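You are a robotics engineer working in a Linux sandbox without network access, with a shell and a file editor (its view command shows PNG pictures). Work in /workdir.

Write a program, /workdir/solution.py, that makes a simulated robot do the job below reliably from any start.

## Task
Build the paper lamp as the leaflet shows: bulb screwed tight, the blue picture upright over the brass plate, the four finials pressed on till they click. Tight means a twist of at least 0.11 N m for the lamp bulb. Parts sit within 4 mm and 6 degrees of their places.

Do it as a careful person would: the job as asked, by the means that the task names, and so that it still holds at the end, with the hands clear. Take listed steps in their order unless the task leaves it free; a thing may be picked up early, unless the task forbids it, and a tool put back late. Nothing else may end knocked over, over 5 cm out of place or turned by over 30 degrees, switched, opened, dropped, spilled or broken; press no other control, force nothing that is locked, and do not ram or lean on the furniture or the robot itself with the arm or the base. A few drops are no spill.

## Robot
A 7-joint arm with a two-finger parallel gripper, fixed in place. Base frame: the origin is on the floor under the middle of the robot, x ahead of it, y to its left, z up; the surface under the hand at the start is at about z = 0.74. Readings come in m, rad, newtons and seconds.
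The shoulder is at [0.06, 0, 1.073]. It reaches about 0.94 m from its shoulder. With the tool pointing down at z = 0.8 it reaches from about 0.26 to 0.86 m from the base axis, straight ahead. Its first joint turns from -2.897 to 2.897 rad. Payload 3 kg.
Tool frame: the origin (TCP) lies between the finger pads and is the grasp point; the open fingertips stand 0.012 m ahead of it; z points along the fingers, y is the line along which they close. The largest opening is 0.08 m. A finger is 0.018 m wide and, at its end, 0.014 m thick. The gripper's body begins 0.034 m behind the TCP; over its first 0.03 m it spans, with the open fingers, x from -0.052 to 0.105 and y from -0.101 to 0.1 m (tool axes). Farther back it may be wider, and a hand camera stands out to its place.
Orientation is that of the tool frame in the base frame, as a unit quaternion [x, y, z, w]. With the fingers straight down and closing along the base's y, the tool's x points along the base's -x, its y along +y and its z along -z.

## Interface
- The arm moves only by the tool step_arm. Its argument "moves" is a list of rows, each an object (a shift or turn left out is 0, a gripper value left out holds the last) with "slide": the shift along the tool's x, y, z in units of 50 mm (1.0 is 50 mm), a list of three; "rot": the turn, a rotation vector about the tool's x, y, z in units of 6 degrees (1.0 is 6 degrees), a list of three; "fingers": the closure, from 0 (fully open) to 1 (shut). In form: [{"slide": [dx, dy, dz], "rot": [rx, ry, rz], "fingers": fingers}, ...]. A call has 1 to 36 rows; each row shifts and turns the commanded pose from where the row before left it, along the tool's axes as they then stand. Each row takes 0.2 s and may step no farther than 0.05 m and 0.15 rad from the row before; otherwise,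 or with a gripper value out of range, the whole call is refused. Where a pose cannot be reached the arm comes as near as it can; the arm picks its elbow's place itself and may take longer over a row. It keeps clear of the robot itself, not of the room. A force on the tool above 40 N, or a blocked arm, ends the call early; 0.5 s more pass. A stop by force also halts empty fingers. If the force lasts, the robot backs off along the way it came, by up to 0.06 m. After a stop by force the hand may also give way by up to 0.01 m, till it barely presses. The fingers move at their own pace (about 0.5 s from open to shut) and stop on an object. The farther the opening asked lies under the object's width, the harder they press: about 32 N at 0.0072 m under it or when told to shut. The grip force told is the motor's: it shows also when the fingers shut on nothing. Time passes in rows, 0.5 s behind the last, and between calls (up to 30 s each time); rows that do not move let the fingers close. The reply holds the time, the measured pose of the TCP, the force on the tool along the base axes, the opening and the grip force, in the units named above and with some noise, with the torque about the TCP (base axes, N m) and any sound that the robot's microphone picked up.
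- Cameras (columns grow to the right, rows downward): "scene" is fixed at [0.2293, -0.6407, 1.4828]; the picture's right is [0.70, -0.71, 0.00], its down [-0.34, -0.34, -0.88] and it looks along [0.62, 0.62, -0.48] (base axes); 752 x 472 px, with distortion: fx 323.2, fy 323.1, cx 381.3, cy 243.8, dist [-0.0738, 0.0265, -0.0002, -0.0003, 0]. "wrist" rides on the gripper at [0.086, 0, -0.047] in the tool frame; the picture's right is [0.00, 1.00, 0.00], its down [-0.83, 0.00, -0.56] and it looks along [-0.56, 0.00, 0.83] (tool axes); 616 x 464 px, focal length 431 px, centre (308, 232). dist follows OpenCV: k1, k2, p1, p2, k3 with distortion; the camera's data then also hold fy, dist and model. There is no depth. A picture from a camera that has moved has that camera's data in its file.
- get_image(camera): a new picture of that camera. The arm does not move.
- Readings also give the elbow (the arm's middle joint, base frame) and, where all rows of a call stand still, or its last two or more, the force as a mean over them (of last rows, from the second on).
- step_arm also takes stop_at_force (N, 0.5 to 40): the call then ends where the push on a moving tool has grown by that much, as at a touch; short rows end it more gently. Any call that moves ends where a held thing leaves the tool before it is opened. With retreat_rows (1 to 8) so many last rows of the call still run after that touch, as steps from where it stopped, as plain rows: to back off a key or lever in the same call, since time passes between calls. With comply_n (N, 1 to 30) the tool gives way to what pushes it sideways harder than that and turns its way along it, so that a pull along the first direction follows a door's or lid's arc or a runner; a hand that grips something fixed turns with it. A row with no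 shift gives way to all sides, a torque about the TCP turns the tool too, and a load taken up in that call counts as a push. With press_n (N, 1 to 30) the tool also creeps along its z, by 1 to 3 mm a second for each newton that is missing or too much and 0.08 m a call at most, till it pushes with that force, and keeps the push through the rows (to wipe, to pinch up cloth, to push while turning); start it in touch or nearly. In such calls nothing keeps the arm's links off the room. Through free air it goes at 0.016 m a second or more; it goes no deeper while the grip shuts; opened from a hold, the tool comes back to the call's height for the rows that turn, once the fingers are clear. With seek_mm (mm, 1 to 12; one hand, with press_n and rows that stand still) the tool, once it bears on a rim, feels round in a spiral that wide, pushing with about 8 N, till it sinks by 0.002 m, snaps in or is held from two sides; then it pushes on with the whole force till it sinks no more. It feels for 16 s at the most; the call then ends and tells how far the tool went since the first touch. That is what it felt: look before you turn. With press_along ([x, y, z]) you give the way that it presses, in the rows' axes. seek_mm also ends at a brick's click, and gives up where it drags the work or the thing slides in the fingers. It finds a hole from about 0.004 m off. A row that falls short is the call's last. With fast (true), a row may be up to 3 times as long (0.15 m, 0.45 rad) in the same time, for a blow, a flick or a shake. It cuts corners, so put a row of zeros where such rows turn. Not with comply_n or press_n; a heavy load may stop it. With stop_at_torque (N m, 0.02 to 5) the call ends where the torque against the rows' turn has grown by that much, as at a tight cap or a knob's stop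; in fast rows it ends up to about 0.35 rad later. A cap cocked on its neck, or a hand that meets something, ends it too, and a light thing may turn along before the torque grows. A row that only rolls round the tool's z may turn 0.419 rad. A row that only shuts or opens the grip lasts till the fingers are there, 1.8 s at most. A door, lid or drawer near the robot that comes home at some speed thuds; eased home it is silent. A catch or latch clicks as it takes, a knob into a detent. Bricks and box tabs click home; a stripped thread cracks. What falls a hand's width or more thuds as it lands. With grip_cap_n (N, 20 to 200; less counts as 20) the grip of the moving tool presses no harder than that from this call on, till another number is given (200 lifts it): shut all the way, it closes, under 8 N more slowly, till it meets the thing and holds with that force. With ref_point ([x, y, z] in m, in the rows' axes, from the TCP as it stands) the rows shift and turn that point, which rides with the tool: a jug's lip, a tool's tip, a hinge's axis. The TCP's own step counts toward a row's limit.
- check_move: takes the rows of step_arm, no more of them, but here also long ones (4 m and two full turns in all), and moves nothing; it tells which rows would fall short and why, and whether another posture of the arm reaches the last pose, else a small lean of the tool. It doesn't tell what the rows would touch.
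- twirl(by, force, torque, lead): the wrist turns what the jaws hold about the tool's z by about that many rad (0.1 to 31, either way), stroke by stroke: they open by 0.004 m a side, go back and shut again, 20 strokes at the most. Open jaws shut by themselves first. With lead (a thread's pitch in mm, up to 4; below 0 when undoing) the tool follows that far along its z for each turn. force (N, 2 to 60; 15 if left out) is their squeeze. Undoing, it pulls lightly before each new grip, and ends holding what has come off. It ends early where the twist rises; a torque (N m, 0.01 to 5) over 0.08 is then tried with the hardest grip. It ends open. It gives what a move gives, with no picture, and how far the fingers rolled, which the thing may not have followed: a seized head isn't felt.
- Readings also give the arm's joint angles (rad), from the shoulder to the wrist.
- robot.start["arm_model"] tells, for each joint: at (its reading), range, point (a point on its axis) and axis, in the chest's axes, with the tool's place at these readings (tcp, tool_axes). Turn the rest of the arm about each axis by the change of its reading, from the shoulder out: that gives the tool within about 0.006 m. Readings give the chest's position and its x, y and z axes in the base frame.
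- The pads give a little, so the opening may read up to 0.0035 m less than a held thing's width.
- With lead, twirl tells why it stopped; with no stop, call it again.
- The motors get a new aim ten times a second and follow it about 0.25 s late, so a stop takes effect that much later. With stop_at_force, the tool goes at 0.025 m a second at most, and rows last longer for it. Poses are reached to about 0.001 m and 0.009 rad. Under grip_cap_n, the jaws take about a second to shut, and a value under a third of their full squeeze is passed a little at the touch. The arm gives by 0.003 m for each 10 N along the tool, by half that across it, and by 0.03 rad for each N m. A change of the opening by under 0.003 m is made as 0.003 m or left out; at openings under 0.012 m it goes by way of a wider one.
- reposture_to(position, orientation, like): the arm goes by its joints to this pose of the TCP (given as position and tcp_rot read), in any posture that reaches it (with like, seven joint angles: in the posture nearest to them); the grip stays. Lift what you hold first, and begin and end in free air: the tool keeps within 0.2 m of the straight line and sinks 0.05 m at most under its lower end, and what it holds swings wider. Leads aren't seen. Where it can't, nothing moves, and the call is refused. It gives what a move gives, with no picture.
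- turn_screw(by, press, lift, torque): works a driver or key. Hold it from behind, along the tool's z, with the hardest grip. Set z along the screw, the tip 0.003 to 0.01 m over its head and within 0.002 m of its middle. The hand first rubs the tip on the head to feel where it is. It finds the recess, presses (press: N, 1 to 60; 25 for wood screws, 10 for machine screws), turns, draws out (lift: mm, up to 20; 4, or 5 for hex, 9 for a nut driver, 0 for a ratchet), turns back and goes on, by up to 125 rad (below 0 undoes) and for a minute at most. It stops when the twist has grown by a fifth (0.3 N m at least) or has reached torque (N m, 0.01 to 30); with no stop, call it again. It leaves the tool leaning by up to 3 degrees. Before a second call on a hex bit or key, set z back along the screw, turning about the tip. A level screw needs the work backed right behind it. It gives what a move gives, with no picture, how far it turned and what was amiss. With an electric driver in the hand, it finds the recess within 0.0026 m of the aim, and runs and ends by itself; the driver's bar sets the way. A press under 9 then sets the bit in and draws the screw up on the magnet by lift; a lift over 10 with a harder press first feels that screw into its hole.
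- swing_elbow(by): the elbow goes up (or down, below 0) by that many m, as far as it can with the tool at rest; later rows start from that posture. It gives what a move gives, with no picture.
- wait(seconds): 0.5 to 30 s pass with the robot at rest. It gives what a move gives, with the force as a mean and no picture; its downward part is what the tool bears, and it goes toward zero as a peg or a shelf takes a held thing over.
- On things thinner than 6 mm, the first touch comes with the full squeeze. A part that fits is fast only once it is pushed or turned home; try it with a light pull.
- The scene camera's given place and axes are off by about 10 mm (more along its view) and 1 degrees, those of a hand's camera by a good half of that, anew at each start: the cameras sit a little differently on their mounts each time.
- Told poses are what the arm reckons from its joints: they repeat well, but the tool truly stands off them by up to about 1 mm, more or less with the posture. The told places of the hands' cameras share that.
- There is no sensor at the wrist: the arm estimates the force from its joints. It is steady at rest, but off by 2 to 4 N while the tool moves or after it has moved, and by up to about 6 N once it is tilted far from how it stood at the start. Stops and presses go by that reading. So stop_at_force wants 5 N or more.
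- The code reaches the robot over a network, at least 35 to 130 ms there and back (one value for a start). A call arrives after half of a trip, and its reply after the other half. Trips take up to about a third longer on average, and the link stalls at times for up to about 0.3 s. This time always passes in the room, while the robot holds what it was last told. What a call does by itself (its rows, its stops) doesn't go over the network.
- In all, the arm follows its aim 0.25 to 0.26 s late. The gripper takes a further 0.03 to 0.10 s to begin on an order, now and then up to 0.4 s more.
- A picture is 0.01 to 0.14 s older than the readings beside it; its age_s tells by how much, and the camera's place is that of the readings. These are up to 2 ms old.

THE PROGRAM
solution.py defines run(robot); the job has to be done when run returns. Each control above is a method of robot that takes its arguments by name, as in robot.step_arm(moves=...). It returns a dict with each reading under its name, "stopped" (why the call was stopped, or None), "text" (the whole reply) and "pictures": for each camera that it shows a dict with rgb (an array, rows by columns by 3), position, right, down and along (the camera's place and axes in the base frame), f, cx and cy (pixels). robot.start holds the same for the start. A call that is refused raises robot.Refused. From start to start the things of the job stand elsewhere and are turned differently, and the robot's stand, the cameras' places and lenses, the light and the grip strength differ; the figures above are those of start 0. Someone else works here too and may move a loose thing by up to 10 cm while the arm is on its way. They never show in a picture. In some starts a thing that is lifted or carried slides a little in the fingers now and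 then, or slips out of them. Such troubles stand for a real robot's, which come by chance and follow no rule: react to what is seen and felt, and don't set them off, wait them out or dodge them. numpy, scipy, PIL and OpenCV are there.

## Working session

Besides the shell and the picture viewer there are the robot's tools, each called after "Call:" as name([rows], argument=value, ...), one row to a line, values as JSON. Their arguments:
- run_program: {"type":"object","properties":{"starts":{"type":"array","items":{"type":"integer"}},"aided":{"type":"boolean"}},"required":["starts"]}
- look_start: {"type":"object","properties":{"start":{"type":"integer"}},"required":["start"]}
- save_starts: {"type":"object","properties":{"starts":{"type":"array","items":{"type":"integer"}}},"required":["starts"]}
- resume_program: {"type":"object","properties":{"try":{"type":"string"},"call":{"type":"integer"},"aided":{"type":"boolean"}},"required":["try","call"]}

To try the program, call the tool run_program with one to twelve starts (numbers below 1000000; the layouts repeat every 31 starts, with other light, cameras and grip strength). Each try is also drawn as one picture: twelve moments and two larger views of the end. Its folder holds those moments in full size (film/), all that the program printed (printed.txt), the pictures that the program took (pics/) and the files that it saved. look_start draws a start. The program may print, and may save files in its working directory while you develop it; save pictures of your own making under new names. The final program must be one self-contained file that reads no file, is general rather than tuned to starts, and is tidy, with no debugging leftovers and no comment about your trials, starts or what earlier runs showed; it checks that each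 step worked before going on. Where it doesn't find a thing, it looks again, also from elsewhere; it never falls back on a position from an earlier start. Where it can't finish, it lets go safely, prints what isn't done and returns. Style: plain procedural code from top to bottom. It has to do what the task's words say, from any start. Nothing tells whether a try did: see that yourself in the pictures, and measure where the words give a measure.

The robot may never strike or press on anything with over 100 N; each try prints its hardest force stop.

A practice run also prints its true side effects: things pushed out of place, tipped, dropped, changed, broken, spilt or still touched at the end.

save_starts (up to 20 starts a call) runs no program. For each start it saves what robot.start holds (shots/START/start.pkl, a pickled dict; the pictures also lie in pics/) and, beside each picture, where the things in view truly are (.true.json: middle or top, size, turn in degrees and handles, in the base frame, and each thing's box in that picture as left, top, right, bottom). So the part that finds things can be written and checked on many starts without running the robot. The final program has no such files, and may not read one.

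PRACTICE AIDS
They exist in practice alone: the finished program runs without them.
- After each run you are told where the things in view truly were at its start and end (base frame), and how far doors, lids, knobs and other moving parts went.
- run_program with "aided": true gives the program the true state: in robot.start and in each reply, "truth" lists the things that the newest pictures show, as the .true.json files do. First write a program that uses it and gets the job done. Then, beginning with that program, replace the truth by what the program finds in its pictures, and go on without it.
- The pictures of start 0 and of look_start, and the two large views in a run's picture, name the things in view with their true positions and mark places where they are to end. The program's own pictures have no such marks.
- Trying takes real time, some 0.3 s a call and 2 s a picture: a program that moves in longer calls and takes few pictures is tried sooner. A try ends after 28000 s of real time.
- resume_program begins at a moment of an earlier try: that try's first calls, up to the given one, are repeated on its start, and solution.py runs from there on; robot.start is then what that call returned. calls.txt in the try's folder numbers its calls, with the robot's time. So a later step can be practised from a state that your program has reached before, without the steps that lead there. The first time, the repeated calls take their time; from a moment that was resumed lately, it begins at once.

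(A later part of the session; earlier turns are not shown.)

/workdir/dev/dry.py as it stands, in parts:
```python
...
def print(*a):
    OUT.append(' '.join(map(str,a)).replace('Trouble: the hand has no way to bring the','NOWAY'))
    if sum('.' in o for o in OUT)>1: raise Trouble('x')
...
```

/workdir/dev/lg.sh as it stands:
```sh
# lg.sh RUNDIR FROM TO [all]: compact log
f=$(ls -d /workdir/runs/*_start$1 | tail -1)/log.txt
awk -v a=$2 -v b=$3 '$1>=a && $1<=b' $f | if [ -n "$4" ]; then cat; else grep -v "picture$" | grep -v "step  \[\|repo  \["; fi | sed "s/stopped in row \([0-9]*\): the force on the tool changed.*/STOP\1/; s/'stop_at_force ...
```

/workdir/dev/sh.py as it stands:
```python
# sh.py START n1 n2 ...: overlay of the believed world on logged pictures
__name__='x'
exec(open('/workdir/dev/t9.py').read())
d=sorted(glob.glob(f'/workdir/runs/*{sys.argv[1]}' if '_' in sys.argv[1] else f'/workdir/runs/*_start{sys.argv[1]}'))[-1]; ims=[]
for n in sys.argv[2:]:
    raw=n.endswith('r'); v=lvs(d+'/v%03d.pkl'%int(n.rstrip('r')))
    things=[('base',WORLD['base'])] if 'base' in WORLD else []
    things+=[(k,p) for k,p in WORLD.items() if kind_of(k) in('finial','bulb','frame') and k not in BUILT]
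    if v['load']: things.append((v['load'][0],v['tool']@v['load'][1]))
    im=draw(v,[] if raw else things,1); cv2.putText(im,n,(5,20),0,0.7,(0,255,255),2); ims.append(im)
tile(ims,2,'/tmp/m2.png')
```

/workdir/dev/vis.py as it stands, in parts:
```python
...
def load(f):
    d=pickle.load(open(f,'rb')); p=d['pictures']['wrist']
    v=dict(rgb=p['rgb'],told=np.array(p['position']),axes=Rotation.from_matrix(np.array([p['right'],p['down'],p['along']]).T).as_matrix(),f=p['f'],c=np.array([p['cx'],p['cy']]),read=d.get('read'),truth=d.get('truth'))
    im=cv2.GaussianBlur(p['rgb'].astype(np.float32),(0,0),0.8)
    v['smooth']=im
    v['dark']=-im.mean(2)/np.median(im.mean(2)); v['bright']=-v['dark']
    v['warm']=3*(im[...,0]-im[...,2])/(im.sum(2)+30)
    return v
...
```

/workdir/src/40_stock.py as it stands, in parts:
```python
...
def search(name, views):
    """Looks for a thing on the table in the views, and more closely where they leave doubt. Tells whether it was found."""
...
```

View /tmp/m2.png

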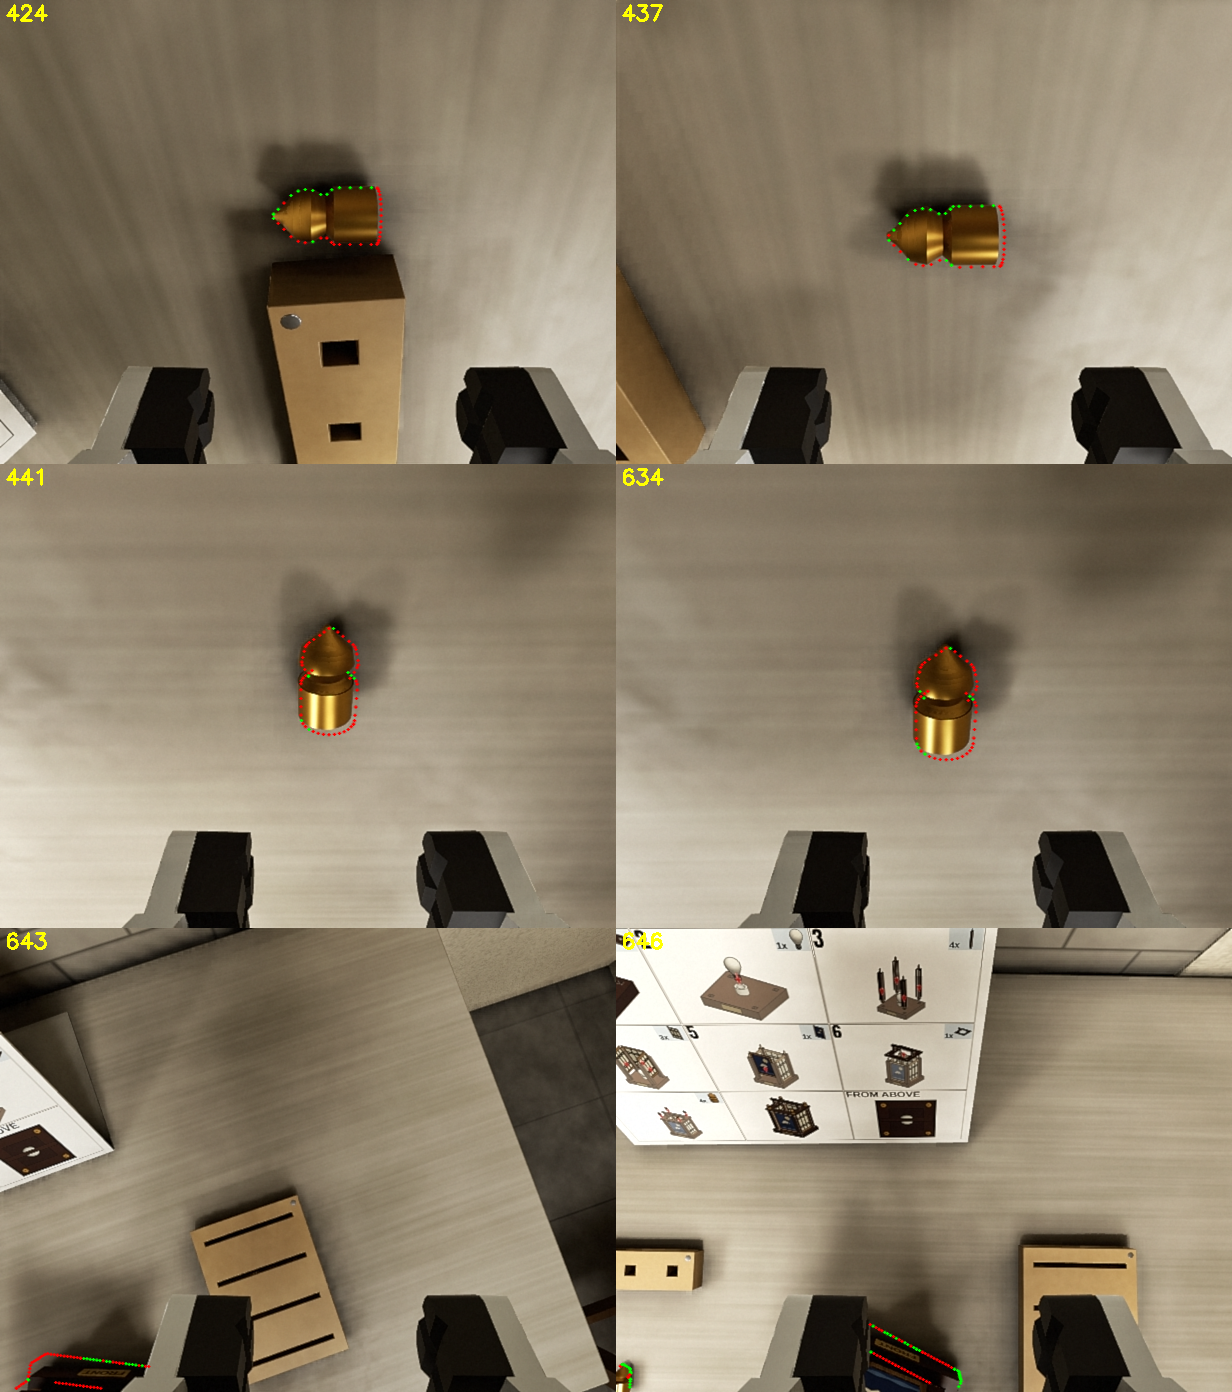

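```bash
cd /workdir && grep -c snap runs/031_start*/log.txt; grep "press_n" runs/031_start429/log.txt | cut -c1-160; echo; bash dev/lg.sh 428 95 330 | cut -c1-200; echo; bash dev/lg.sh 421 0 130 | cut -c1-200
```

```text
runs/031_start411/log.txt:4
runs/031_start420/log.txt:4
runs/031_start421/log.txt:4
runs/031_start422/log.txt:4
runs/031_start423/log.txt:4
runs/031_start424/log.txt:4
runs/031_start427/log.txt:4
runs/031_start428/log.txt:4
runs/031_start429/log.txt:4
runs/031_start430/log.txt:4
runs/031_start431/log.txt:4
runs/031_start455/log.txt:4
 742.0   #388 step {'press_n': 20} [812.7  -0.5 962.4] F [-2.  0. 20.] g 17.2 ['heard: snap']
 825.6   #440 step {'press_n': 20} [719.1 -81.2 958.3] F [ 1. -4. 20.] g 16.8 ['heard: snap']
 869.0   #466 step {'press_n': 20} [732.6  95.6 958. ] F [ 2.  0. 19.] g 16.8 ['heard: snap']

 99.0 PUT DOWN [492.54 345.95 748.99]
 106.1 #59 step {saf: 6} [480.2 352.7 765.3] F [-2. -0. 0.] g 16.8 
 107.8 #60 step {saf: 6} [481.3 353.2 753. ] F [-2. -1. -0.] g 16.6 ['STOP18
 111.9 lower rest -0.9
 115.6 follow finial:1 True [(0.78, 149)] 
 115.6 TAKE bulb at [442.78 -14.8 746.83] lean 10 skew 0 w 56
 120.9 follow bulb True [(0.91, 218)] 
 122.7 #70 step {saf: 10} [476.8 10.9 777.6] F [-1. 1. -1.] g 55.7 ['STOP6
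 126.4 PRINT Trouble: the fingers did not get hold of the bulb.
 154.6 follow base True [(0.89, 2228)] 
 154.6 follow frame True [(0.97, 2648)] 
 154.6 follow bulb True [(0.91, 221)] 
 154.6 follow finial:0 True [(0.99, 145)] 
 154.6 follow finial:1 True [(1.0, 228)] 
 154.6 follow finial:2 True [(1.0, 221)] 
 154.6 follow finial:3 True [(0.93, 352)] 
 154.6 SITE [564.89 187.31 773.04] from [564.89 187.31 773.04]
 154.6 TAKE bulb at [442.51 -14.77 746.83] lean 10 skew 0 w 56
 166.8 follow bulb True [(0.9, 217)] 
 167.8 #99 step {saf: 10} [477.5 11.2 777.3] F [-1. 0. 1.] g 55.2 ['STOP5
 171.3 PRINT Trouble: the fingers did not get hold of the bulb.
 199.8 follow base True [(0.93, 2096)] 
 199.8 follow frame True [(0.98, 1853)] 
 199.8 follow bulb True [(0.81, 229)] 
 199.8 follow finial:0 True [(1.0, 145)] 
 199.8 follow finial:1 True [(1.0, 225)] 
 199.8 follow finial:2 True [(0.98, 297)] 
 199.8 follow finial:3 True [(0.97, 254)] 
 199.8 SITE [565.01 187.31 773.04] from [565.01 187.31 773.04]
 199.8 TAKE bulb at [442.67 -14.49 746.83] lean 10 skew 0 w 56
 212.4 follow bulb True [(0.91, 218)] 
 213.4 #128 step {saf: 10} [476.6 11. 777.6] F [-2. -0. -1.] g 55.7 ['STOP5
 216.9 PRINT Trouble: the fingers did not get hold of the bulb.
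 245.1 follow base True [(0.93, 2078)] 
 245.1 follow frame True [(0.96, 2464)] 
 245.1 follow bulb True [(0.9, 218)] 
 245.1 follow finial:0 True [(0.99, 145)] 
 245.1 follow finial:1 True [(0.99, 221)] 
 245.1 follow finial:2 True [(0.99, 243)] 
 245.1 follow finial:3 True [(0.94, 356)] 
 245.1 SITE [564.84 187.27 773.04] from [564.84 187.27 773.04]
 245.1 TAKE bulb at [442.43 -14.68 746.83] lean 10 skew 0 w 56
 257.1 follow bulb True [(0.9, 216)] 
 258.1 #157 step {saf: 10} [477.2 11. 777.6] F [-1. -1. -1.] g 55.7 ['STOP5
 261.6 PRINT Trouble: the fingers did not get hold of the bulb.
 288.7 follow base True [(0.91, 1925)] 
 288.7 follow frame True [(0.98, 1504)] 
 288.7 follow bulb True [(0.86, 211)] 
 288.7 follow finial:0 True [(0.99, 153)] 
 288.7 follow finial:1 True [(0.99, 226)] 
 288.7 follow finial:2 True [(0.97, 276)] 
 288.7 follow finial:3 True [(0.96, 242)] 
 288.7 SITE [565.13 187.41 773.04] from [565.13 187.41 773.04]
 288.7 TAKE bulb at [442.55 -14.64 746.83] lean 0 skew 14 w 56
 301.5 follow bulb True [(0.69, 227)] 
 302.5 #186 step {saf: 10} [478. 14.3 758.7] F [ 0. -2. -0.] g 55.7 
 307.4 PUT DOWN [634.07 63.39 746.83]
 311.8 #192 step {saf: 6} [680. 63.8 770.6] F [-0. -1. -2.] g 37.2 
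 313.4 #193 step {saf: 6} [679.7 63.9 758.6] F [ 0. 0. -1.] g 37.2 ['STOP14
 316.9 lower rest -0.1
 320.2 follow bulb True [(0.79, 265)] 
 320.2 TAKE bulb at [634.14 63.33 746.83] lean 0 skew 0 w 56
 327.6 follow bulb True [(0.99, 214)] 
 328.7 #203 step {saf: 10} [681.3 62.4 759. ] F [ 1. -1. -1.] g 56.2 

 50.5 search leaflet False [(0.42, 1569), (0.42, 509), (0.38, 602)] 
 50.5 PRINT Trouble: the leaflet is not to be seen.
 104.8 search leaflet True [(0.65, 2298), (0.47, 426), (0.46, 471)] [812.15 146.52 740.01]
 104.8 search frame True [(0.95, 4867), (0.87, 4466)] [499.03 554.92 739.98]
 104.8 search panel rack True [(0.8, 1892), (0.28, 687), (0.21, 551)] [ 641.15 -119.08 768. ]
 104.8 search post rack True [(0.95, 5876)] [700.79 441.53 764.01]
 104.8 search block True [(0.97, 751)] [480.95 1.01 764. ]
 104.8 search bulb True [(0.86, 1197), (0.66, 923), (0.64, 869)] [591.65 129.17 746.82]
 104.8 search finial:0 True [(0.98, 758), (0.65, 517)] [687.62 307.17 749. ]
 104.8 search finial:1 True [(0.95, 616), (0.62, 400)] [522.98 95.67 749. ]
 104.8 search finial:2 True [(0.98, 185), (0.96, 590), (0.64, 389)] [665.93 444.08 749. ]
 126.2 follow finial:3 True [(1.0, 112)] 
 126.2 search finial:3 True [(1.0, 112), (0.98, 185), (0.98, 185)] [521.37 -60.06 749. ]
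 126.2 match base [-1.89 2.96 -1.75 -2. ] True
```

```bash
cd /workdir && cat > dev/hi.py <<'EOF'
# hi.py BATCH...: calls with large forces or sounds
import sys,glob,re
for b in sys.argv[1:]:
  for f in sorted(glob.glob(f'/workdir/runs/{b}_start*/log.txt')):
    for l in open(f):
        m=re.search(r'F \[\s*([-\d.]+)\s+([-\d.]+)\s+([-\d.]+)\s*\]',l)
        if not m: continue
        F=[float(x) for x in m.groups()]
        big=(F[0]**2+F[1]**2)**.5>7.5 or (abs(F[2])>9 and 'press_n' not in l)
        snd=re.search(r'heard: ([a-z, ]+)',l)
        if big or (snd and not(snd.group(1).strip()=='snap' and 'press_n' in l)):
            print(f.split('/')[-2],re.sub(r'\s+',' ',l)[:170])
EOF
python3 dev/hi.py 029 030 031
```

```text
029_start311  115.7 #58 step [729.3 -35. 829. ] F [ 0. 1. -12.] g 29.4 
029_start311  117.2 #59 step [728.7 -35.2 858. ] F [ -0. 2. -13.] g 29.4 
029_start311  118.3 #60 repo [727.6 -30.1 860.1] F [ 1. 2. -13.] g 29.4 
029_start311  119.1 #61 step [726.8 -30.8 821.1] F [ -2. 1. -10.] g 29.4 
029_start311  120.1 #62 step {'stop_at_force': 6} [726.6 -30.1 801.6] F [ -1. 1. -12.] g 29.4 
029_start311  121.7 #63 step {'stop_at_force': 6} [727.3 -30.5 790.9] F [ -0. 1. -10.] g 29.4 ['stopped in row 15: the force on the tool changed by as much as was asked; t'] 
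029_start311  784.1 #420 step {'stop_at_force': 13} [647. 3. 960.9] F [-2. -4. 4.] g 16.8 ['heard: snap', 'stopped in row 7: the force on the tool changed by as much as was asked; th'
029_start311  869.2 #474 step {'stop_at_force': 13} [ 695.2 -114.9 960.8] F [-2. -0. -1.] g 17.0 ['heard: snap', 'stopped in row 9: the force on the tool changed by as much as was ask
029_start312  846.1 #446 step {'stop_at_force': 13} [553.1 123.1 959.5] F [ 2. -2. -1.] g 16.6 ['heard: snap', 'stopped in row 7: the force on the tool changed by as much as was asked
029_start313  150.3 #79 step [769.6 43.1 827.9] F [ -0. -1. -14.] g 30.8 
029_start313  151.9 #80 step [769.9 42.9 982. ] F [-0. -0. -0.] g 0.0 ['heard: thud', 'stopped in row 4: the held thing left the tool; the commanded pose is now t'] 
029_start313  201.0 #113 step [771.1 43. 828.1] F [ 1. -1. -14.] g 29.6 
029_start313  202.6 #114 step [770.9 42.7 980.7] F [ 2. -1. -14.] g 29.6 
029_start313  205.4 #115 repo [719.3 72.3 979.7] F [ 1. -2. -14.] g 29.6 
029_start313  207.4 #116 step [719.9 72. 821.1] F [ 1. 0. -14.] g 29.6 
029_start313  209.2 #117 step {'stop_at_force': 6} [719.4 71.8 799.5] F [ 2. -1. -13.] g 29.6 
029_start313  210.9 #118 step {'stop_at_force': 6} [719.2 72.2 790.3] F [ -1. -0. -11.] g 29.6 ['stopped in row 14: the force on the tool changed by as much as was asked; t'] 
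029_start313  928.9 #506 step {'stop_at_force': 13} [653.9 11.6 959.2] F [-0. -1. 3.] g 16.6 ['heard: snap', 'stopped in row 7: the force on the tool changed by as much as was asked; 
029_start314  724.1 #357 step [ 622.6 213.3 1001.2] F [-4. 7. 1.] g 16.8 
029_start314  726.4 #360 step {'stop_at_force': 8} [622.8 212.5 985.4] F [-4. 7. 2.] g 16.8 
029_start314  728.1 #361 step [622.9 212.5 983.4] F [-3. 8. 0.] g 16.8 
029_start314  729.8 #363 step [621.8 212.5 979.2] F [-4. 7. 2.] g 16.8 
029_start314  856.9 #438 step {'stop_at_force': 5} [622.2 212.6 959.3] F [-3. 7. 4.] g 16.8 
029_start314  861.8 #439 step {'stop_at_force': 6} [622.6 212.8 959.1] F [-3. 7. 2.] g 16.8 ['stopped in row 4: the force on the tool changed by as much as was asked; th'] 
029_start314  863.3 #440 step {'press_n': 20} [623.8 213. 957.8] F [-4. 7. 20.] g 16.8 ['heard: snap'] 
029_start314  865.9 #441 step [623.8 213.1 957.7] F [-5. 7. 1.] g 33.9 
029_start314  873.1 #444 step [ 593.4 264.9 1042.3] F [-4. 7. -1.] g 49.7 
029_start317  204.2 #113 step [647.3 40.8 828.6] F [ 2. 1. -14.] g 31.8 
029_start317  205.8 #114 step [648.2 41.4 980.5] F [ 0. 0. -13.] g 31.8 
029_start317  208.7 #115 repo [645.8 68.8 979.8] F [ -0. -0. -13.] g 31.8 
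029_start317  210.4 #116 step [646.4 69.2 820.3] F [ 1. 0. -14.] g 31.8 
029_start317  212.2 #117 step {'stop_at_force': 6} [646.3 69. 801.5] F [ 2. 1. -12.] g 31.8 
029_start317  213.8 #118 step {'stop_at_force': 6} [645.9 68.1 791.1] F [ 1. -0. -12.] g 31.8 ['stopped in row 12: the force on the tool changed by as much as was asked; t'] 
029_start317  866.9 #457 step {'stop_at_force': 13} [586.3 1. 959.2] F [-1. 5. -3.] g 16.4 ['heard: snap', 'stopped in row 7: the force on the tool changed by as much as was asked; th
029_start327  173.4 #94 step [769.7 195.2 827. ] F [ -0. 0. -14.] g 32.0 
029_start327  175.0 #95 repo [704.5 185.6 820.6] F [ 2. -0. -13.] g 32.0 
029_start327  176.4 #96 step {'stop_at_force': 6} [704.8 185.7 800.3] F [ 0. -0. -12.] g 32.0 
029_start327  178.0 #97 step {'stop_at_force': 6} [704.3 186. 791. ] F [ -0. 1. -11.] g 32.0 ['stopped in row 13: the force on the tool changed by as much as was asked; t'] 
029_start331  143.0 #71 step [830.2 -28.6 828. ] F [ -1. -2. -14.] g 32.0 
029_start331  144.6 #72 repo [730.9 -7.7 820.3] F [ 4. 0. -12.] g 32.0 
029_start331  146.4 #73 step {'stop_at_force': 6} [731.2 -8. 800.9] F [ 0. 0. -10.] g 32.0 
029_start331  809.4 #417 step {'press_n': 20} [776.2 -85.2 958.1] F [-8. 3. 20.] g 16.4 ['heard: snap'] 
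029_start331  838.8 #434 step [ 656.8 -58.6 1001.4] F [-8. 1. 2.] g 16.9 
029_start331  851.0 #443 step {'press_n': 20} [657.5 -57.5 959.5] F [-7. 3. 19.] g 16.9 ['heard: snap'] 
029_start332  135.7 #71 step [763.2 49.4 827.3] F [ -1. -1. -13.] g 29.6 
029_start332  137.3 #72 step [762.4 49.6 858.8] F [ -1. 1. -15.] g 29.6 
029_start332  138.3 #73 repo [724.8 51. 859.6] F [ 0. 1. -12.] g 29.6 
029_start332  139.4 #74 step [725. 51.1 820.6] F [ 0. -0. -13.] g 29.6 
029_start332  140.4 #75 step {'stop_at_force': 6} [725.1 51.1 800.4] F [ -1. 1. -12.] g 29.6 
029_start332  141.9 #76 step {'stop_at_force': 6} [724.7 51.1 790.7] F [ -2. 0. -10.] g 29.6 ['stopped in row 14: the force on the tool changed by as much as was asked; t'] 
029_start333  137.3 #74 step [733.1 70.5 828.5] F [ 1. -1. -14.] g 32.0 
029_start333  138.9 #75 repo [724.2 72.9 820. ] F [ -0. -1. -12.] g 32.0 
029_start333  139.9 #76 step {'stop_at_force': 6} [724.5 72.9 800.9] F [ 2. 1. -13.] g 32.0 
029_start333  764.8 #383 step {'stop_at_force': 13} [787.6 6.8 960.7] F [-1. -2. 1.] g 16.8 ['heard: snap', 'stopped in row 9: the force on the tool changed by as much as was asked; t
029_start333  813.2 #409 step {'stop_at_force': 13} [665. 6.9 959.8] F [ 0. 2. -0.] g 16.8 ['heard: snap', 'stopped in row 8: the force on the tool changed by as much as was asked; th
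030_start349  144.8 #73 step [543. 211.6 828.1] F [ -1. 1. -12.] g 32.0 
030_start349  146.5 #74 repo [527.1 180.4 820.9] F [ 1. 0. -13.] g 32.0 
030_start349  147.5 #75 step {'stop_at_force': 6} [527.1 180.5 800. ] F [ -1. 1. -12.] g 32.0 
030_start349  149.3 #76 step {'stop_at_force': 6} [526.7 180.3 788.7] F [ -3. 1. -10.] g 32.0 ['stopped in row 16: the force on the tool changed by as much as was asked; t'] 
030_start349  749.1 #381 step {'stop_at_force': 13} [604.9 217.4 963.3] F [1. 0. 2.] g 17.1 ['heard: snap', 'stopped in row 9: the force on the tool changed by as much as was asked; t
030_start349  790.7 #405 step {'stop_at_force': 13} [454.2 129.8 959.3] F [ 1. 0. -1.] g 16.6 ['heard: snap', 'stopped in row 5: the force on the tool changed by as much as was asked;
030_start349  836.1 #433 step {'stop_at_force': 13} [571.5 101.3 958.1] F [ 1. 0. -2.] g 16.5 ['heard: snap', 'stopped in row 7: the force on the tool changed by as much as was asked;
030_start352  118.7 #60 step [660.7 -6.6 827.7] F [ -1. -0. -14.] g 29.5 
030_start352  120.3 #61 repo [655.1 22.4 819.4] F [ -1. 1. -12.] g 29.5 
030_start352  121.4 #62 step {'stop_at_force': 6} [655.1 21.9 799.9] F [ -2. 1. -11.] g 29.5 
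030_start352  663.0 #334 step {'stop_at_force': 13} [714.7 88.9 961.5] F [-2. -0. 3.] g 16.9 ['heard: snap', 'stopped in row 9: the force on the tool changed by as much as was asked; 
030_start353  643.1 #333 step [ 593.7 10. 1107.6] F [ 1. -1. 1.] g 0.0 ['heard: thud', 'stopped in row 2: the held thing left the tool; the commanded pose is now t'] 
030_start356  653.9 #326 step {'stop_at_force': 13} [705.3 224.9 961.5] F [2. 2. 0.] g 17.0 ['heard: snap', 'stopped in row 9: the force on the tool changed by as much as was asked; t
030_start356  753.1 #383 step {'stop_at_force': 13} [595.4 83.7 957.7] F [-0. 5. 1.] g 17.0 ['heard: snap', 'stopped in row 7: the force on the tool changed by as much as was asked; t
030_start357  819.4 #442 step {'stop_at_force': 13} [496.5 54.7 960. ] F [-1. -0. 2.] g 16.4 ['heard: snap', 'stopped in row 8: the force on the tool changed by as much as was asked; 
030_start357  865.4 #469 step {'stop_at_force': 13} [619.5 57.2 958.5] F [-1. 2. -0.] g 16.4 ['heard: snap', 'stopped in row 8: the force on the tool changed by as much as was asked; 
030_start358  176.5 #93 step [769.5 196.2 827.9] F [ 1. 1. -15.] g 30.8 
030_start358  178.2 #94 repo [704.7 186.4 819.9] F [ 1. 2. -13.] g 30.8 
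030_start358  179.6 #95 step {'stop_at_force': 6} [705.7 186.6 800.8] F [ 1. 2. -15.] g 30.8 
030_start358  181.2 #96 step {'stop_at_force': 6} [705.4 186.6 788.6] F [ -0. 1. -11.] g 30.8 ['stopped in row 15: the force on the tool changed by as much as was asked; t'] 
030_start358  969.9 #507 step {'stop_at_force': 13} [776.1 130.6 960.7] F [ 3. 1. -0.] g 16.6 ['heard: snap', 'stopped in row 10: the force on the tool changed by as much as was asked
030_start362  141.1 #73 step [829.2 -27.4 827.9] F [ 1. -0. -13.] g 29.4 
030_start362  142.6 #74 step [829.1 -28. 858.1] F [ 1. -0. -14.] g 29.4 
030_start362  143.6 #75 repo [720.5 -28.7 859.9] F [ 2. -1. -12.] g 29.4 
030_start362  145.4 #76 step [720.9 -28.7 820.7] F [ 1. -1. -12.] g 29.4 
030_start362  146.4 #77 step {'stop_at_force': 6} [720.9 -28.6 799. ] F [ 1. -1. -13.] g 29.4 
030_start362  148.2 #78 step {'stop_at_force': 6} [720.9 -28. 790.4] F [ 1. 0. -11.] g 29.4 ['stopped in row 12: the force on the tool changed by as much as was asked; t'] 
030_start389  142.1 #72 step [768.6 196.5 827.8] F [ 1. -0. -13.] g 31.9 
030_start389  143.7 #73 repo [702.7 196.7 820.7] F [ 3. -0. -14.] g 31.9 
030_start389  145.3 #74 step {'stop_at_force': 6} [703.1 196.7 801. ] F [ 3. 1. -12.] g 31.9 
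030_start389  146.8 #75 step {'stop_at_force': 6} [703.7 196.5 791.1] F [ 1. 1. -12.] g 31.9 ['stopped in row 13: the force on the tool changed by as much as was asked; t'] 
030_start389  917.8 #486 step {'stop_at_force': 13} [654.3 118.3 960.1] F [ 0. -3. -1.] g 16.6 ['heard: snap', 'stopped in row 8: the force on the tool changed by as much as was asked
031_start411  116.2 #55 step [540.2 212.1 828.1] F [ -0. 0. -13.] g 29.6 
031_start411  117.7 #56 repo [504.8 212.4 820.8] F [ 0. 0. -14.] g 29.6 
031_start411  118.7 #57 step {'stop_at_force': 6} [504.9 212.4 801.1] F [ -0. -1. -12.] g 29.6 
031_start411  120.3 #58 step {'stop_at_force': 6} [505. 212.3 790.8] F [ -0. 0. -11.] g 29.6 ['stopped in row 13: the force on the tool changed by as much as was asked; t'] 
031_start411  816.6 #455 step {'stop_at_force': 13} [424.5 180.4 959.9] F [-2. 2. -4.] g 17.0 ['heard: snap', 'stopped in row 6: the force on the tool changed by as much as was asked;
031_start411  856.6 #482 step {'stop_at_force': 13} [470.6 293.8 959.7] F [-1. -1. -2.] g 17.0 ['heard: snap', 'stopped in row 6: the force on the tool changed by as much as was asked
031_start420  177.7 #94 step [768.5 195.4 827.7] F [ 1. -2. -13.] g 32.0 
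031_start420  179.5 #95 repo [704.4 187.3 819.8] F [ 0. -1. -13.] g 32.0 
031_start420  180.9 #96 step {'stop_at_force': 6} [704.5 187.2 800.5] F [ -0. -0. -12.] g 32.0 
031_start420  182.5 #97 step {'stop_at_force': 6} [704.5 186.1 788.4] F [ 1. -0. -11.] g 32.0 ['stopped in row 15: the force on the tool changed by as much as was asked; t'] 
031_start421  216.9 #132 step [532. 285.9 827.7] F [ 0. 2. -15.] g 29.5 
031_start421  218.5 #133 repo [505.1 263. 820.3] F [ 1. 1. -14.] g 29.5 
031_start421  219.5 #134 step {'stop_at_force': 6} [504.8 263.3 799.8] F [ -1. 3. -13.] g 29.5 
031_start421  221.2 #135 step {'stop_at_force': 6} [504.5 262.7 790.2] F [ 2. 3. -13.] g 29.5 ['stopped in row 14: the force on the tool changed by as much as was asked; t'] 
031_start422  151.0 #78 step [755.5 106.8 827.9] F [ -0. -0. -15.] g 29.4 
031_start422  152.6 #79 repo [718.6 107.3 820.5] F [ 1. 1. -13.] g 29.4 
031_start422  153.7 #80 step {'stop_at_force': 6} [718.7 107.1 800.3] F [ 1. 1. -13.] g 29.4 
031_start422  155.3 #81 step {'stop_at_force': 6} [718.8 106.7 789.6] F [ 1. 1. -13.] g 29.4 ['stopped in row 14: the force on the tool changed by as much as was asked; t'] 
031_start423  139.2 #76 step [714.1 199.3 828.3] F [ -0. 0. -15.] g 29.6 
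031_start423  141.5 #77 repo [704.9 173.5 820.7] F [ 1. -0. -15.] g 29.6 
031_start423  142.6 #78 step {'stop_at_force': 6} [704.4 173.3 800.2] F [ 0. -1. -13.] g 29.6 
031_start423  144.4 #79 step {'stop_at_force': 6} [703.9 173.1 789.6] F [ -0. -1. -12.] g 29.6 ['stopped in row 14: the force on the tool changed by as much as was asked; t'] 
031_start424  140.4 #71 step [829.4 -27.6 827.7] F [ 1. 0. -14.] g 32.0 
031_start424  142.0 #72 step [828.7 -28. 858.7] F [ -0. 0. -15.] g 32.0 
031_start424  143.1 #73 repo [722.3 -27.6 859.9] F [ 0. 0. -12.] g 32.0 
031_start424  144.9 #74 step [722.5 -28.1 820.5] F [ 1. -0. -12.] g 32.0 
031_start424  145.9 #75 step {'stop_at_force': 6} [722.3 -28.5 799.4] F [ 1. -0. -12.] g 32.0 
031_start427  770.6 #422 step {'stop_at_force': 13} [787. 147.7 963. ] F [-1. 1. 2.] g 17.0 ['heard: snap', 'stopped in row 10: the force on the tool changed by as much as was asked; 
031_start427  814.9 #449 step {'stop_at_force': 13} [611.1 175.9 959.7] F [ 4. 0. -4.] g 17.0 ['heard: snap', 'stopped in row 7: the force on the tool changed by as much as was asked;
031_start429  156.3 #81 step [759.6 6.1 828.2] F [ -1. -2. -13.] g 29.6 
031_start429  158.0 #82 repo [726.8 7. 820.8] F [ -0. -1. -14.] g 29.6 
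031_start429  159.1 #83 step {'stop_at_force': 6} [727.1 7.1 801.4] F [ -2. -2. -13.] g 29.6 
031_start429  160.7 #84 step {'stop_at_force': 6} [726.7 7.3 790.8] F [ -2. -2. -12.] g 29.6 ['stopped in row 15: the force on the tool changed by as much as was asked; t'] 
031_start429  783.9 #413 step {'stop_at_force': 13} [638.6 18.4 961.9] F [-0. -1. -3.] g 17.2 ['heard: snap', 'stopped in row 8: the force on the tool changed by as much as was asked;
031_start429  873.5 #468 step [712.8 152.5 949.4] F [ 3. -2. -3.] g 33.9 ['heard: pop'] 
031_start430  170.9 #93 step [839.4 80.5 827.1] F [ -1. -0. -12.] g 31.0 
031_start430  172.4 #94 step [839.4 80.5 858.9] F [ 0. -1. -14.] g 31.0 
031_start430  173.4 #95 repo [726.1 59.6 859.3] F [ 0. -0. -13.] g 29.5 
031_start430  175.4 #96 step [726.2 59.4 819.8] F [ -0. -1. -13.] g 29.5 
031_start430  178.1 #98 step {'stop_at_force': 6} [725.7 59.7 802.4] F [ -1. -1. -10.] g 29.5 ['stopped in row 4: the force on the tool changed by as much as was asked; th'] 
031_start430  179.4 #99 step {'stop_at_force': 9} [725.3 59.5 802.5] F [ -2. -1. -11.] g 29.5 ['stopped in row 5: the force on the tool changed by as much as was asked; th'] 
031_start430  181.0 #100 step {'stop_at_force': 13} [725.5 59.6 802.6] F [ -3. -2. -10.] g 29.5 ['stopped in row 6: the force on the tool changed by as much as was asked; th'] 
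031_start430  925.6 #533 step {'stop_at_force': 13} [636.3 42.2 961.3] F [-2. -0. -4.] g 16.6 ['heard: snap', 'stopped in row 9: the force on the tool changed by as much as was asked;
031_start430 1094.9 #665 step {'stop_at_force': 13} [732.5 -34.1 964.5] F [-0. -1. 0.] g 16.9 ['heard: snap', 'stopped in row 10: the force on the tool changed by as much as was asked
031_start431  602.2 #313 step [732.2 263.4 956.1] F [2. 0. 0.] g 0.0 ['heard: thud', 'stopped in row 5: the held thing left the tool; the commanded pose is now t'] 
031_start431  758.2 #415 step [567.2 -65.9 948.1] F [-5. -3. 37.] g 35.2 ['heard: pop, pop'] 
031_start431  759.8 #416 step [569.1 -66.7 948. ] F [ 0. -2. -1.] g 49.9 ['heard: snap, thud'] 
031_start455  143.4 #73 step [829. -28.2 827.3] F [ -1. -1. -12.] g 29.4 
031_start455  145.1 #74 step [829.3 -28.1 859.9] F [ 0. -1. -13.] g 29.4 
031_start455  146.3 #75 repo [720.9 -27.8 859.6] F [ -0. -1. -12.] g 29.4 
031_start455  148.1 #76 step [721.5 -27.4 820.2] F [ -1. -1. -14.] g 29.4 
031_start455  149.1 #77 step {'stop_at_force': 6} [721.6 -27.4 800.3] F [ 0. -2. -12.] g 29.4 
031_start455  150.7 #78 step {'stop_at_force': 6} [721.4 -27.8 789.6] F [ -0. 0. -11.] g 29.4 ['stopped in row 15: the force on the tool changed by as much as was asked; t'] 
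031_start455  194.3 #93 step {'stop_at_force': 12} [ 863.8 -130.6 774.4] F [ 0. -2. 10.] g 34.5 
```

```bash
cd /workdir && bash dev/lg.sh 428 115 127 all | cut -c1-200; bash dev/lg.sh 429 850 900 all | cut -c1-200; cat dev/t9.py; cat dev/log.py; ls runs/031_start428/film | head -20; python3 dev/sh.py 428 68 97
```

```text
 115.6 #64 picture
 115.6 follow finial:1 True [(0.78, 149)] 
 115.6 TAKE bulb at [442.78 -14.8 746.83] lean 10 skew 0 w 56
 115.6 #65 step [480.4 352.6 812.6] F [-1. -1. -2.] g 55.7 
 117.2 #66 repo [469. 7. 828.1] F [ 0. 0. -1.] g 55.7 
 120.9 #68 picture
 120.9 follow bulb True [(0.91, 218)] 
 120.9 #69 step [474.7 9.7 793.7] F [ 0. -1. -0.] g 55.7 
 122.7 #70 step {saf: 10} [476.8 10.9 777.6] F [-1. 1. -1.] g 55.7 ['STOP6
 124.4 #71 step [476.8 10.9 777.6] F [-1. 1. -1.] g 55.4 
 125.1 #72 step [469.2 6.5 828. ] F [-1. -0. -1.] g 55.7 
 126.4 PRINT Trouble: the fingers did not get hold of the bulb.
 126.4 #73 repo [ 443.3 187. 1210.7] F [ 1. -0. -1.] g 55.7 
 851.0 #455 repo [640.1 89.3 993.9] F [ 1. -1. -2.] g 16.8 
 853.8 #456 repo [ 731.4 96.2 1040.1] F [ 3. -1. -1.] g 16.8 
 856.4 #457 step [ 731.4 96.3 1001. ] F [ 2. -1. -1.] g 16.8 
 858.7 #459 picture
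 858.7 load finial:0 [(0.74, 107), (0.74, 107), (0.22, 25), (0.29, 31), (0.04, 2), (0.55, 69), (0.24, 42), (0.38, 72), (0.34, 61), (0.74, 107)] change [0.31 0.09 0.08] [-
 858.7 follow base True [(0.73, 736)] 
 858.7 #460 step {saf: 8} [731.5 95.7 984.8] F [ 3. -1. -0.] g 16.8 
 860.4 #461 step [731.2 95.7 982.3] F [ 3. -2. 0.] g 16.8 
 861.2 #462 step [731.7 94.7 980.4] F [ 2. -1. 0.] g 16.8 
 862.1 #463 step [731.4 95.8 978.2] F [ 2. -2. 0.] g 16.8 
 862.9 #464 step {saf: 5} [731.9 95.4 959.5] F [ 3. -0. 2.] g 16.8 
 867.5 enter True 1.9
 867.5 #465 step {saf: 6} [732.3 95.6 959.5] F [ 3. -0. 1.] g 16.8 ['STOP5
 869.0 lower rest 1.9
 869.0 #466 step {'press_n': 20} [732.6 95.6 958. ] F [ 2. 0. 19.] g 16.8 ['heard: snap']
 871.6 #467 step [732.5 95.6 957.9] F [ 3. -1. -0.] g 33.9 
 873.5 #468 step [712.8 152.5 949.4] F [ 3. -2. -3.] g 33.9 ['heard: pop']
 875.1 #469 step [ 713.1 152.9 1039.4] F [ 3. -2. -2.] g 33.9 
 876.7 #470 repo [ 637.6 6.9 1134.8] F [-0. -0. -1.] g 33.9 
 880.6 #472 picture
 880.6 follow base True [(0.59, 1258)] 
 880.6 sits frame True (0.66, 576)
 880.6 sits finial:0 True (0.58, 74)
 880.6 sits finial:1 True (0.61, 65)
 880.6 sits finial:2 True (0.59, 88)
 880.6 sits finial:3 True (0.53, 92)
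 880.6 PRINT The lamp is built.
 880.6 real 1158.6826133728027
exec(open('/workdir/dev/off.py').read())
def restore(f):
    d=pickle.load(open(f,'rb'))['state']; WORLD.clear(); WORLD.update(d['WORLD']); BUILT.clear(); BUILT.update(d['BUILT']); CAMERA.clear(); CAMERA.update(d['CAMERA']); return d['load']
def lvs(f):
    return lv(f,restore(f))
if __name__=='__main__':
  ims=[]
  for s in (158,159):
    fs=sorted(glob.glob(f'runs/019_start{s}/v*.pkl'))
    for f in fs[11:17]:
        v=lvs(f)
        if 'post rack' not in WORLD: continue
        print(f,[[round(float(stripes([v],n,fc)),2) for fc in faces_of(n,0.01)] for n in names_of('post')])
        ims.append(cv2.resize(draw(v,[('post rack',WORLD['post rack'])],1),None,fx=0.75,fy=0.75,interpolation=cv2.INTER_AREA))
  tile(ims,3)


# ---- dev logging (appended after src)
import pickle, time, builtins, json
np.set_printoptions(precision=2, suppress=True, linewidth=220)
_LOG=open('log.txt','w')
def L(*a):
    builtins.print('%6.1f'%STATE['reply']['clock'],*a,file=_LOG); _LOG.flush()
def print(*a):
    L('PRINT',*a); builtins.print('%.0f'%STATE['reply']['clock'],*a)
_STD=('clock','position','tcp_rot','contact_force','ft_torque','grip_width','grasp_force','joint angles','elbow','chest position','chest axes','mean force',"joints allow a turn about the tool's z of")
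_N=[0]; _TR={}
_KIND={'paper lamp base':'base','lamp post':'post','white lattice panel':'panel','blue picture panel':'panel','lamp top frame':'frame','lamp bulb':'bulb','brass finial':'finial'}
_MID={'base':-0.006,'post':0.0835,'panel':0.079,'frame':0.029,'bulb':0.033,'finial':0.016}
def _truth(r):
    T=r.get('truth') or []
    return T['things'] if isinstance(T,dict) else T
class _Robot:
    def __init__(s,r): s.r=r; s.start=r.start; s.Refused=r.Refused
    def __getattr__(s,k):
        def f(**a):
            _N[0]+=1; r=getattr(s.r,k)(**a)
            if k=='get_image':
                r['read']={k:v for k,v in STATE['reply'].items() if k not in('pictures',)}; r['state']=dict(WORLD=dict(WORLD),BUILT=dict(BUILT),CAMERA=dict(CAMERA),load=STATE['load'],HOMES=dict(HOMES),STATE={k:v for k,v in STATE.items() if k not in('robot','reply')})
                pickle.dump(r,open('v%03d.pkl'%_N[0],'wb')); _TR['now']=_truth(r); L('  #%d picture'%_N[0])
            elif k!='wait':
                x=[l[:75] for l in r['text'].split('\n') if l.split(':')[0] not in _STD and l.strip() and not l.startswith('truth')]
                o={q:v for q,v in a.items() if q not in('moves','position','orientation','like','press_along')}
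                L('  #%d'%_N[0],k[:4],o or '',np.array(r['position'])*1000,'F',np.array(r['contact_force']).round(0),'g %.1f'%(r['grip_width']*1000),x or '')
            return r
        return f
def _vs(name,pose):
    k=kind_of(name); T=[t for t in _TR.get('now',[]) if _KIND.get(t['name'])==k]
    if not T: return ''
    m=apply(pose,Z*_MID[k]); t=min(T,key=lambda t:np.linalg.norm(m-t['centre']))
    return 'est-true %s dyaw %.1f tilt est %.1f true %s'%((m-t['centre'])*1000,wrap(yaw_of(pose)-t['yaw']*DEG)/DEG,np.arccos(min(pose[2,2],1))/DEG,t['tilt'])
def _wrap(fn,before=None,after=None):
    f=globals()[fn]
    def g(*a,**k):
        if before: before(*a,**k)
        r=f(*a,**k)
        if after: after(r,*a,**k)
        return r
    globals()[fn]=g
_F=[]
_wrap('fit',after=lambda r,*a,**k:_F.append((round(float(r[1]),2),int(r[2]))))
_wrap('follow',after=lambda r,n,v,*a:L('follow',n,r,_F[-1:],_vs(n,WORLD[n]) if len(v)==1 else ''))
_wrap('search',before=lambda *a:_F.clear(),after=lambda r,n,v:L('search',n,r,sorted(_F)[::-1][:3],WORLD[n][:3,3]*1000 if r else ''))
def _cl0(v): _TR['held']=STATE['load'][1]; _F.clear()
def _cl1(r,v):
    d=STATE['load'][1]@invert(_TR['held']); L('load',STATE['load'][0],_F,'change',d[:3,3]*1000,Rotation.from_matrix(d[:3,:3]).as_rotvec()/DEG,_vs(STATE['load'][0],v['tool']@STATE['load'][1]))
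_wrap('check_load',_cl0,_cl1)
_wrap('take',before=lambda n,g,w,j,**k:L('TAKE',n,'at',WORLD[n][:3,3]*1000,'lean %.0f'%(np.arccos(min(1,-(WORLD[n]@g)[2,2]))/DEG),'skew %.0f'%(np.arcsin(min(1,abs(g[2,1])))/DEG),'w %.0f'%(w*1000)))
_wrap('lower',after=lambda r,*a:L('lower rest %.1f'%(r*1000)))
_wrap('enter',after=lambda r,g,*a:L('enter',r,'%.1f'%(height_over(g)*1000)))
_wrap('sits_right',after=lambda r,n,v,*a:L('sits',n,r,_F[-1]))
_wrap('put_down',before=lambda g:L('PUT DOWN',g[:3,3]*1000))
_wrap('turn_to_match',after=lambda r,n,s,p:L('match',n,np.array(s),r))
_wrap('lamp_site',after=lambda r:L('SITE',r[:3,3]*1000,'from',WORLD['base'][:3,3]*1000))
_wrap('take_stock',after=lambda r,*a:pickle.dump(dict(WORLD=dict(WORLD),ground=STATE['ground'],picture=STATE['picture'],start={k:v for k,v in STATE['robot'].start.items() if k!='pictures'},reply={k:v for k,v in STATE['reply'].items() if k!='pictures'},CAMERA=dict(CAMERA)),open('stock.pk','wb')))
_run=run
def run(robot):
    t=time.time(); _run(_Robot(robot)); L('real',time.time()-t)
00_0s.png
01_38s.png
02_76s.png
03_114s.png
04_167s.png
05_211s.png
06_301s.png
07_442s.png
08_613s.png
09_841s.png
10_935s.png
11_1054s.png
```

View /tmp/m2.png

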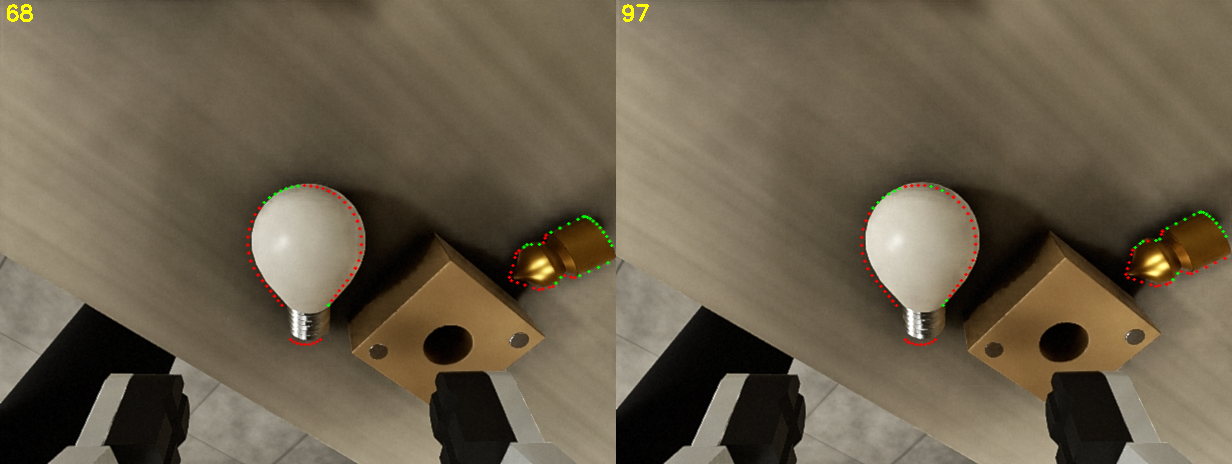

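```bash
cd /workdir && grep -h "search leaflet" runs/02[7-9]_*/log.txt runs/03*/log.txt | awk '{print $5,$6}' | tr -d '[(),]' | sort -n | awk '{printf "%s/%s ",$1,$2}'; echo; grep -n "take_path\|put_path\|snapped" src/*.py | cut -c1-170; cat dev/ed.py; python3 - <<'EOF'
import pickle,glob
d=pickle.load(open('/workdir/runs/031_start429/v459.pkl','rb')); print(d['read']['text'])
EOF
sed -n 465,470p runs/031_start429/calls.txt | cut -c1-400
```

```text
0.42/1569 0.6/1795 0.65/2298 0.67/2645 0.67/3523 0.68/3646 0.69/2096 0.69/2211 0.7/3577 0.71/3804 0.73/3258 0.75/1762 0.75/3602 0.76/3358 0.76/3415 0.77/3398 0.77/3509 0.78/3281 0.78/3386 0.79/2213 0.79/2985 0.79/3821 0.8/3029 0.8/3106 0.81/2379 0.81/3238 0.82/2814 0.83/3103 0.84/3541 0.85/3337 0.85/3746 0.86/1954 0.86/3295 0.86/3522 0.87/3368 0.88/2596 0.89/3549 0.9/3674 0.91/3313 0.91/3917 0.93/2990 0.93/3602 0.93/3608 0.94/3373 0.94/3560 0.95/3394 0.96/3436 0.96/3448 0.97/3480 
src/20_move.py:9:    STATE["snapped"] |= "snap" in STATE["reply"]["text"]
src/50_handle.py:88:def take_path(tool):
src/50_handle.py:94:def put_path(tool, depth):
src/50_handle.py:103:    joints, cost = rate_paths([take_path(tool) for tool in tools], width, skip)
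src/50_handle.py:108:    joints, cost = rate_paths([put_path(tool, depth) for tool in tools], width, skip)
src/50_handle.py:127:    travel(take_path(planned @ grip)[0], joints)
src/50_handle.py:136:    far, near, tool, _ = take_path(WORLD[name] @ grip)
src/50_handle.py:191:    path = put_path(tool_for(goal), depth)
src/50_handle.py:234:    if not STATE["snapped"]:
src/50_handle.py:243:    index, joints = best_path([take_path(tool) for tool in tools], 3 * leaning(tools), 0, [name])
src/50_handle.py:250:    return STATE["snapped"]
src/50_handle.py:313:    name, STATE["snapped"] = STATE["load"][0], False
src/50_handle.py:324:    if kind == "finial" and not (STATE["snapped"] or push_home(name)):
src/60_job.py:203:    index, joints = best_path([take_path(above(yaw)) for yaw in yaws], 0, open_width("bulb"), ["bulb"])
src/60_job.py:205:    travel(take_path(above(yaws[index]))[0], joints[0])
src/60_job.py:286:    STATE.update(robot=robot, reply=robot.start, load=None, snapped=False, tight=False, attempt=0)
def sub(f,a,b):
    f='/workdir/'+f; s=open(f).read(); assert s.count(a)==1,(f,s.count(a),a); open(f,'w').write(s.replace(a,b))
def redef(f,name,new):
    import re
    f='/workdir/'+f; s=open(f).read(); m=re.search(r'^def %s\(.*?(?=\n\n\n|\Z)'%name,s,re.S|re.M); assert m,name
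    open(f,'w').write(s[:m.start()]+new.strip('\n')+('\n' if m.end()==len(s) else '')+s[m.end():] if new else s[:m.start()]+s[m.end()+3:])
clock: 858.7
position: [0.7314, 0.0962, 1.0012]
tcp_rot: [0.571, -0.416, 0.572, 0.417]
contact_force: [2.6, -0.6, -0.8]
mean force: [2.48, -0.65, -0.67]
ft_torque: [-0.2, -0.08, -0.57]
grip_width: 0.0168
grasp_force: 31.1
joint angles: [0.546, 0.724, -0.106, 1.587, -1.417, 1.641, -0.834]
elbow: [0.296, 0.1331, 1.256]
chest position: [0.0001, 0.0001, 1.0731]
chest axes: [[1.0, 0.0, 0.0], [0.0, 1.0, 0.0], [0.0, 0.0, 1.0]]
465 869.0 s step_arm
466 871.6 s step_arm
467 873.5 s step_arm
468 875.1 s step_arm
469 876.7 s step_arm
470 879.3 s reposture_to
```

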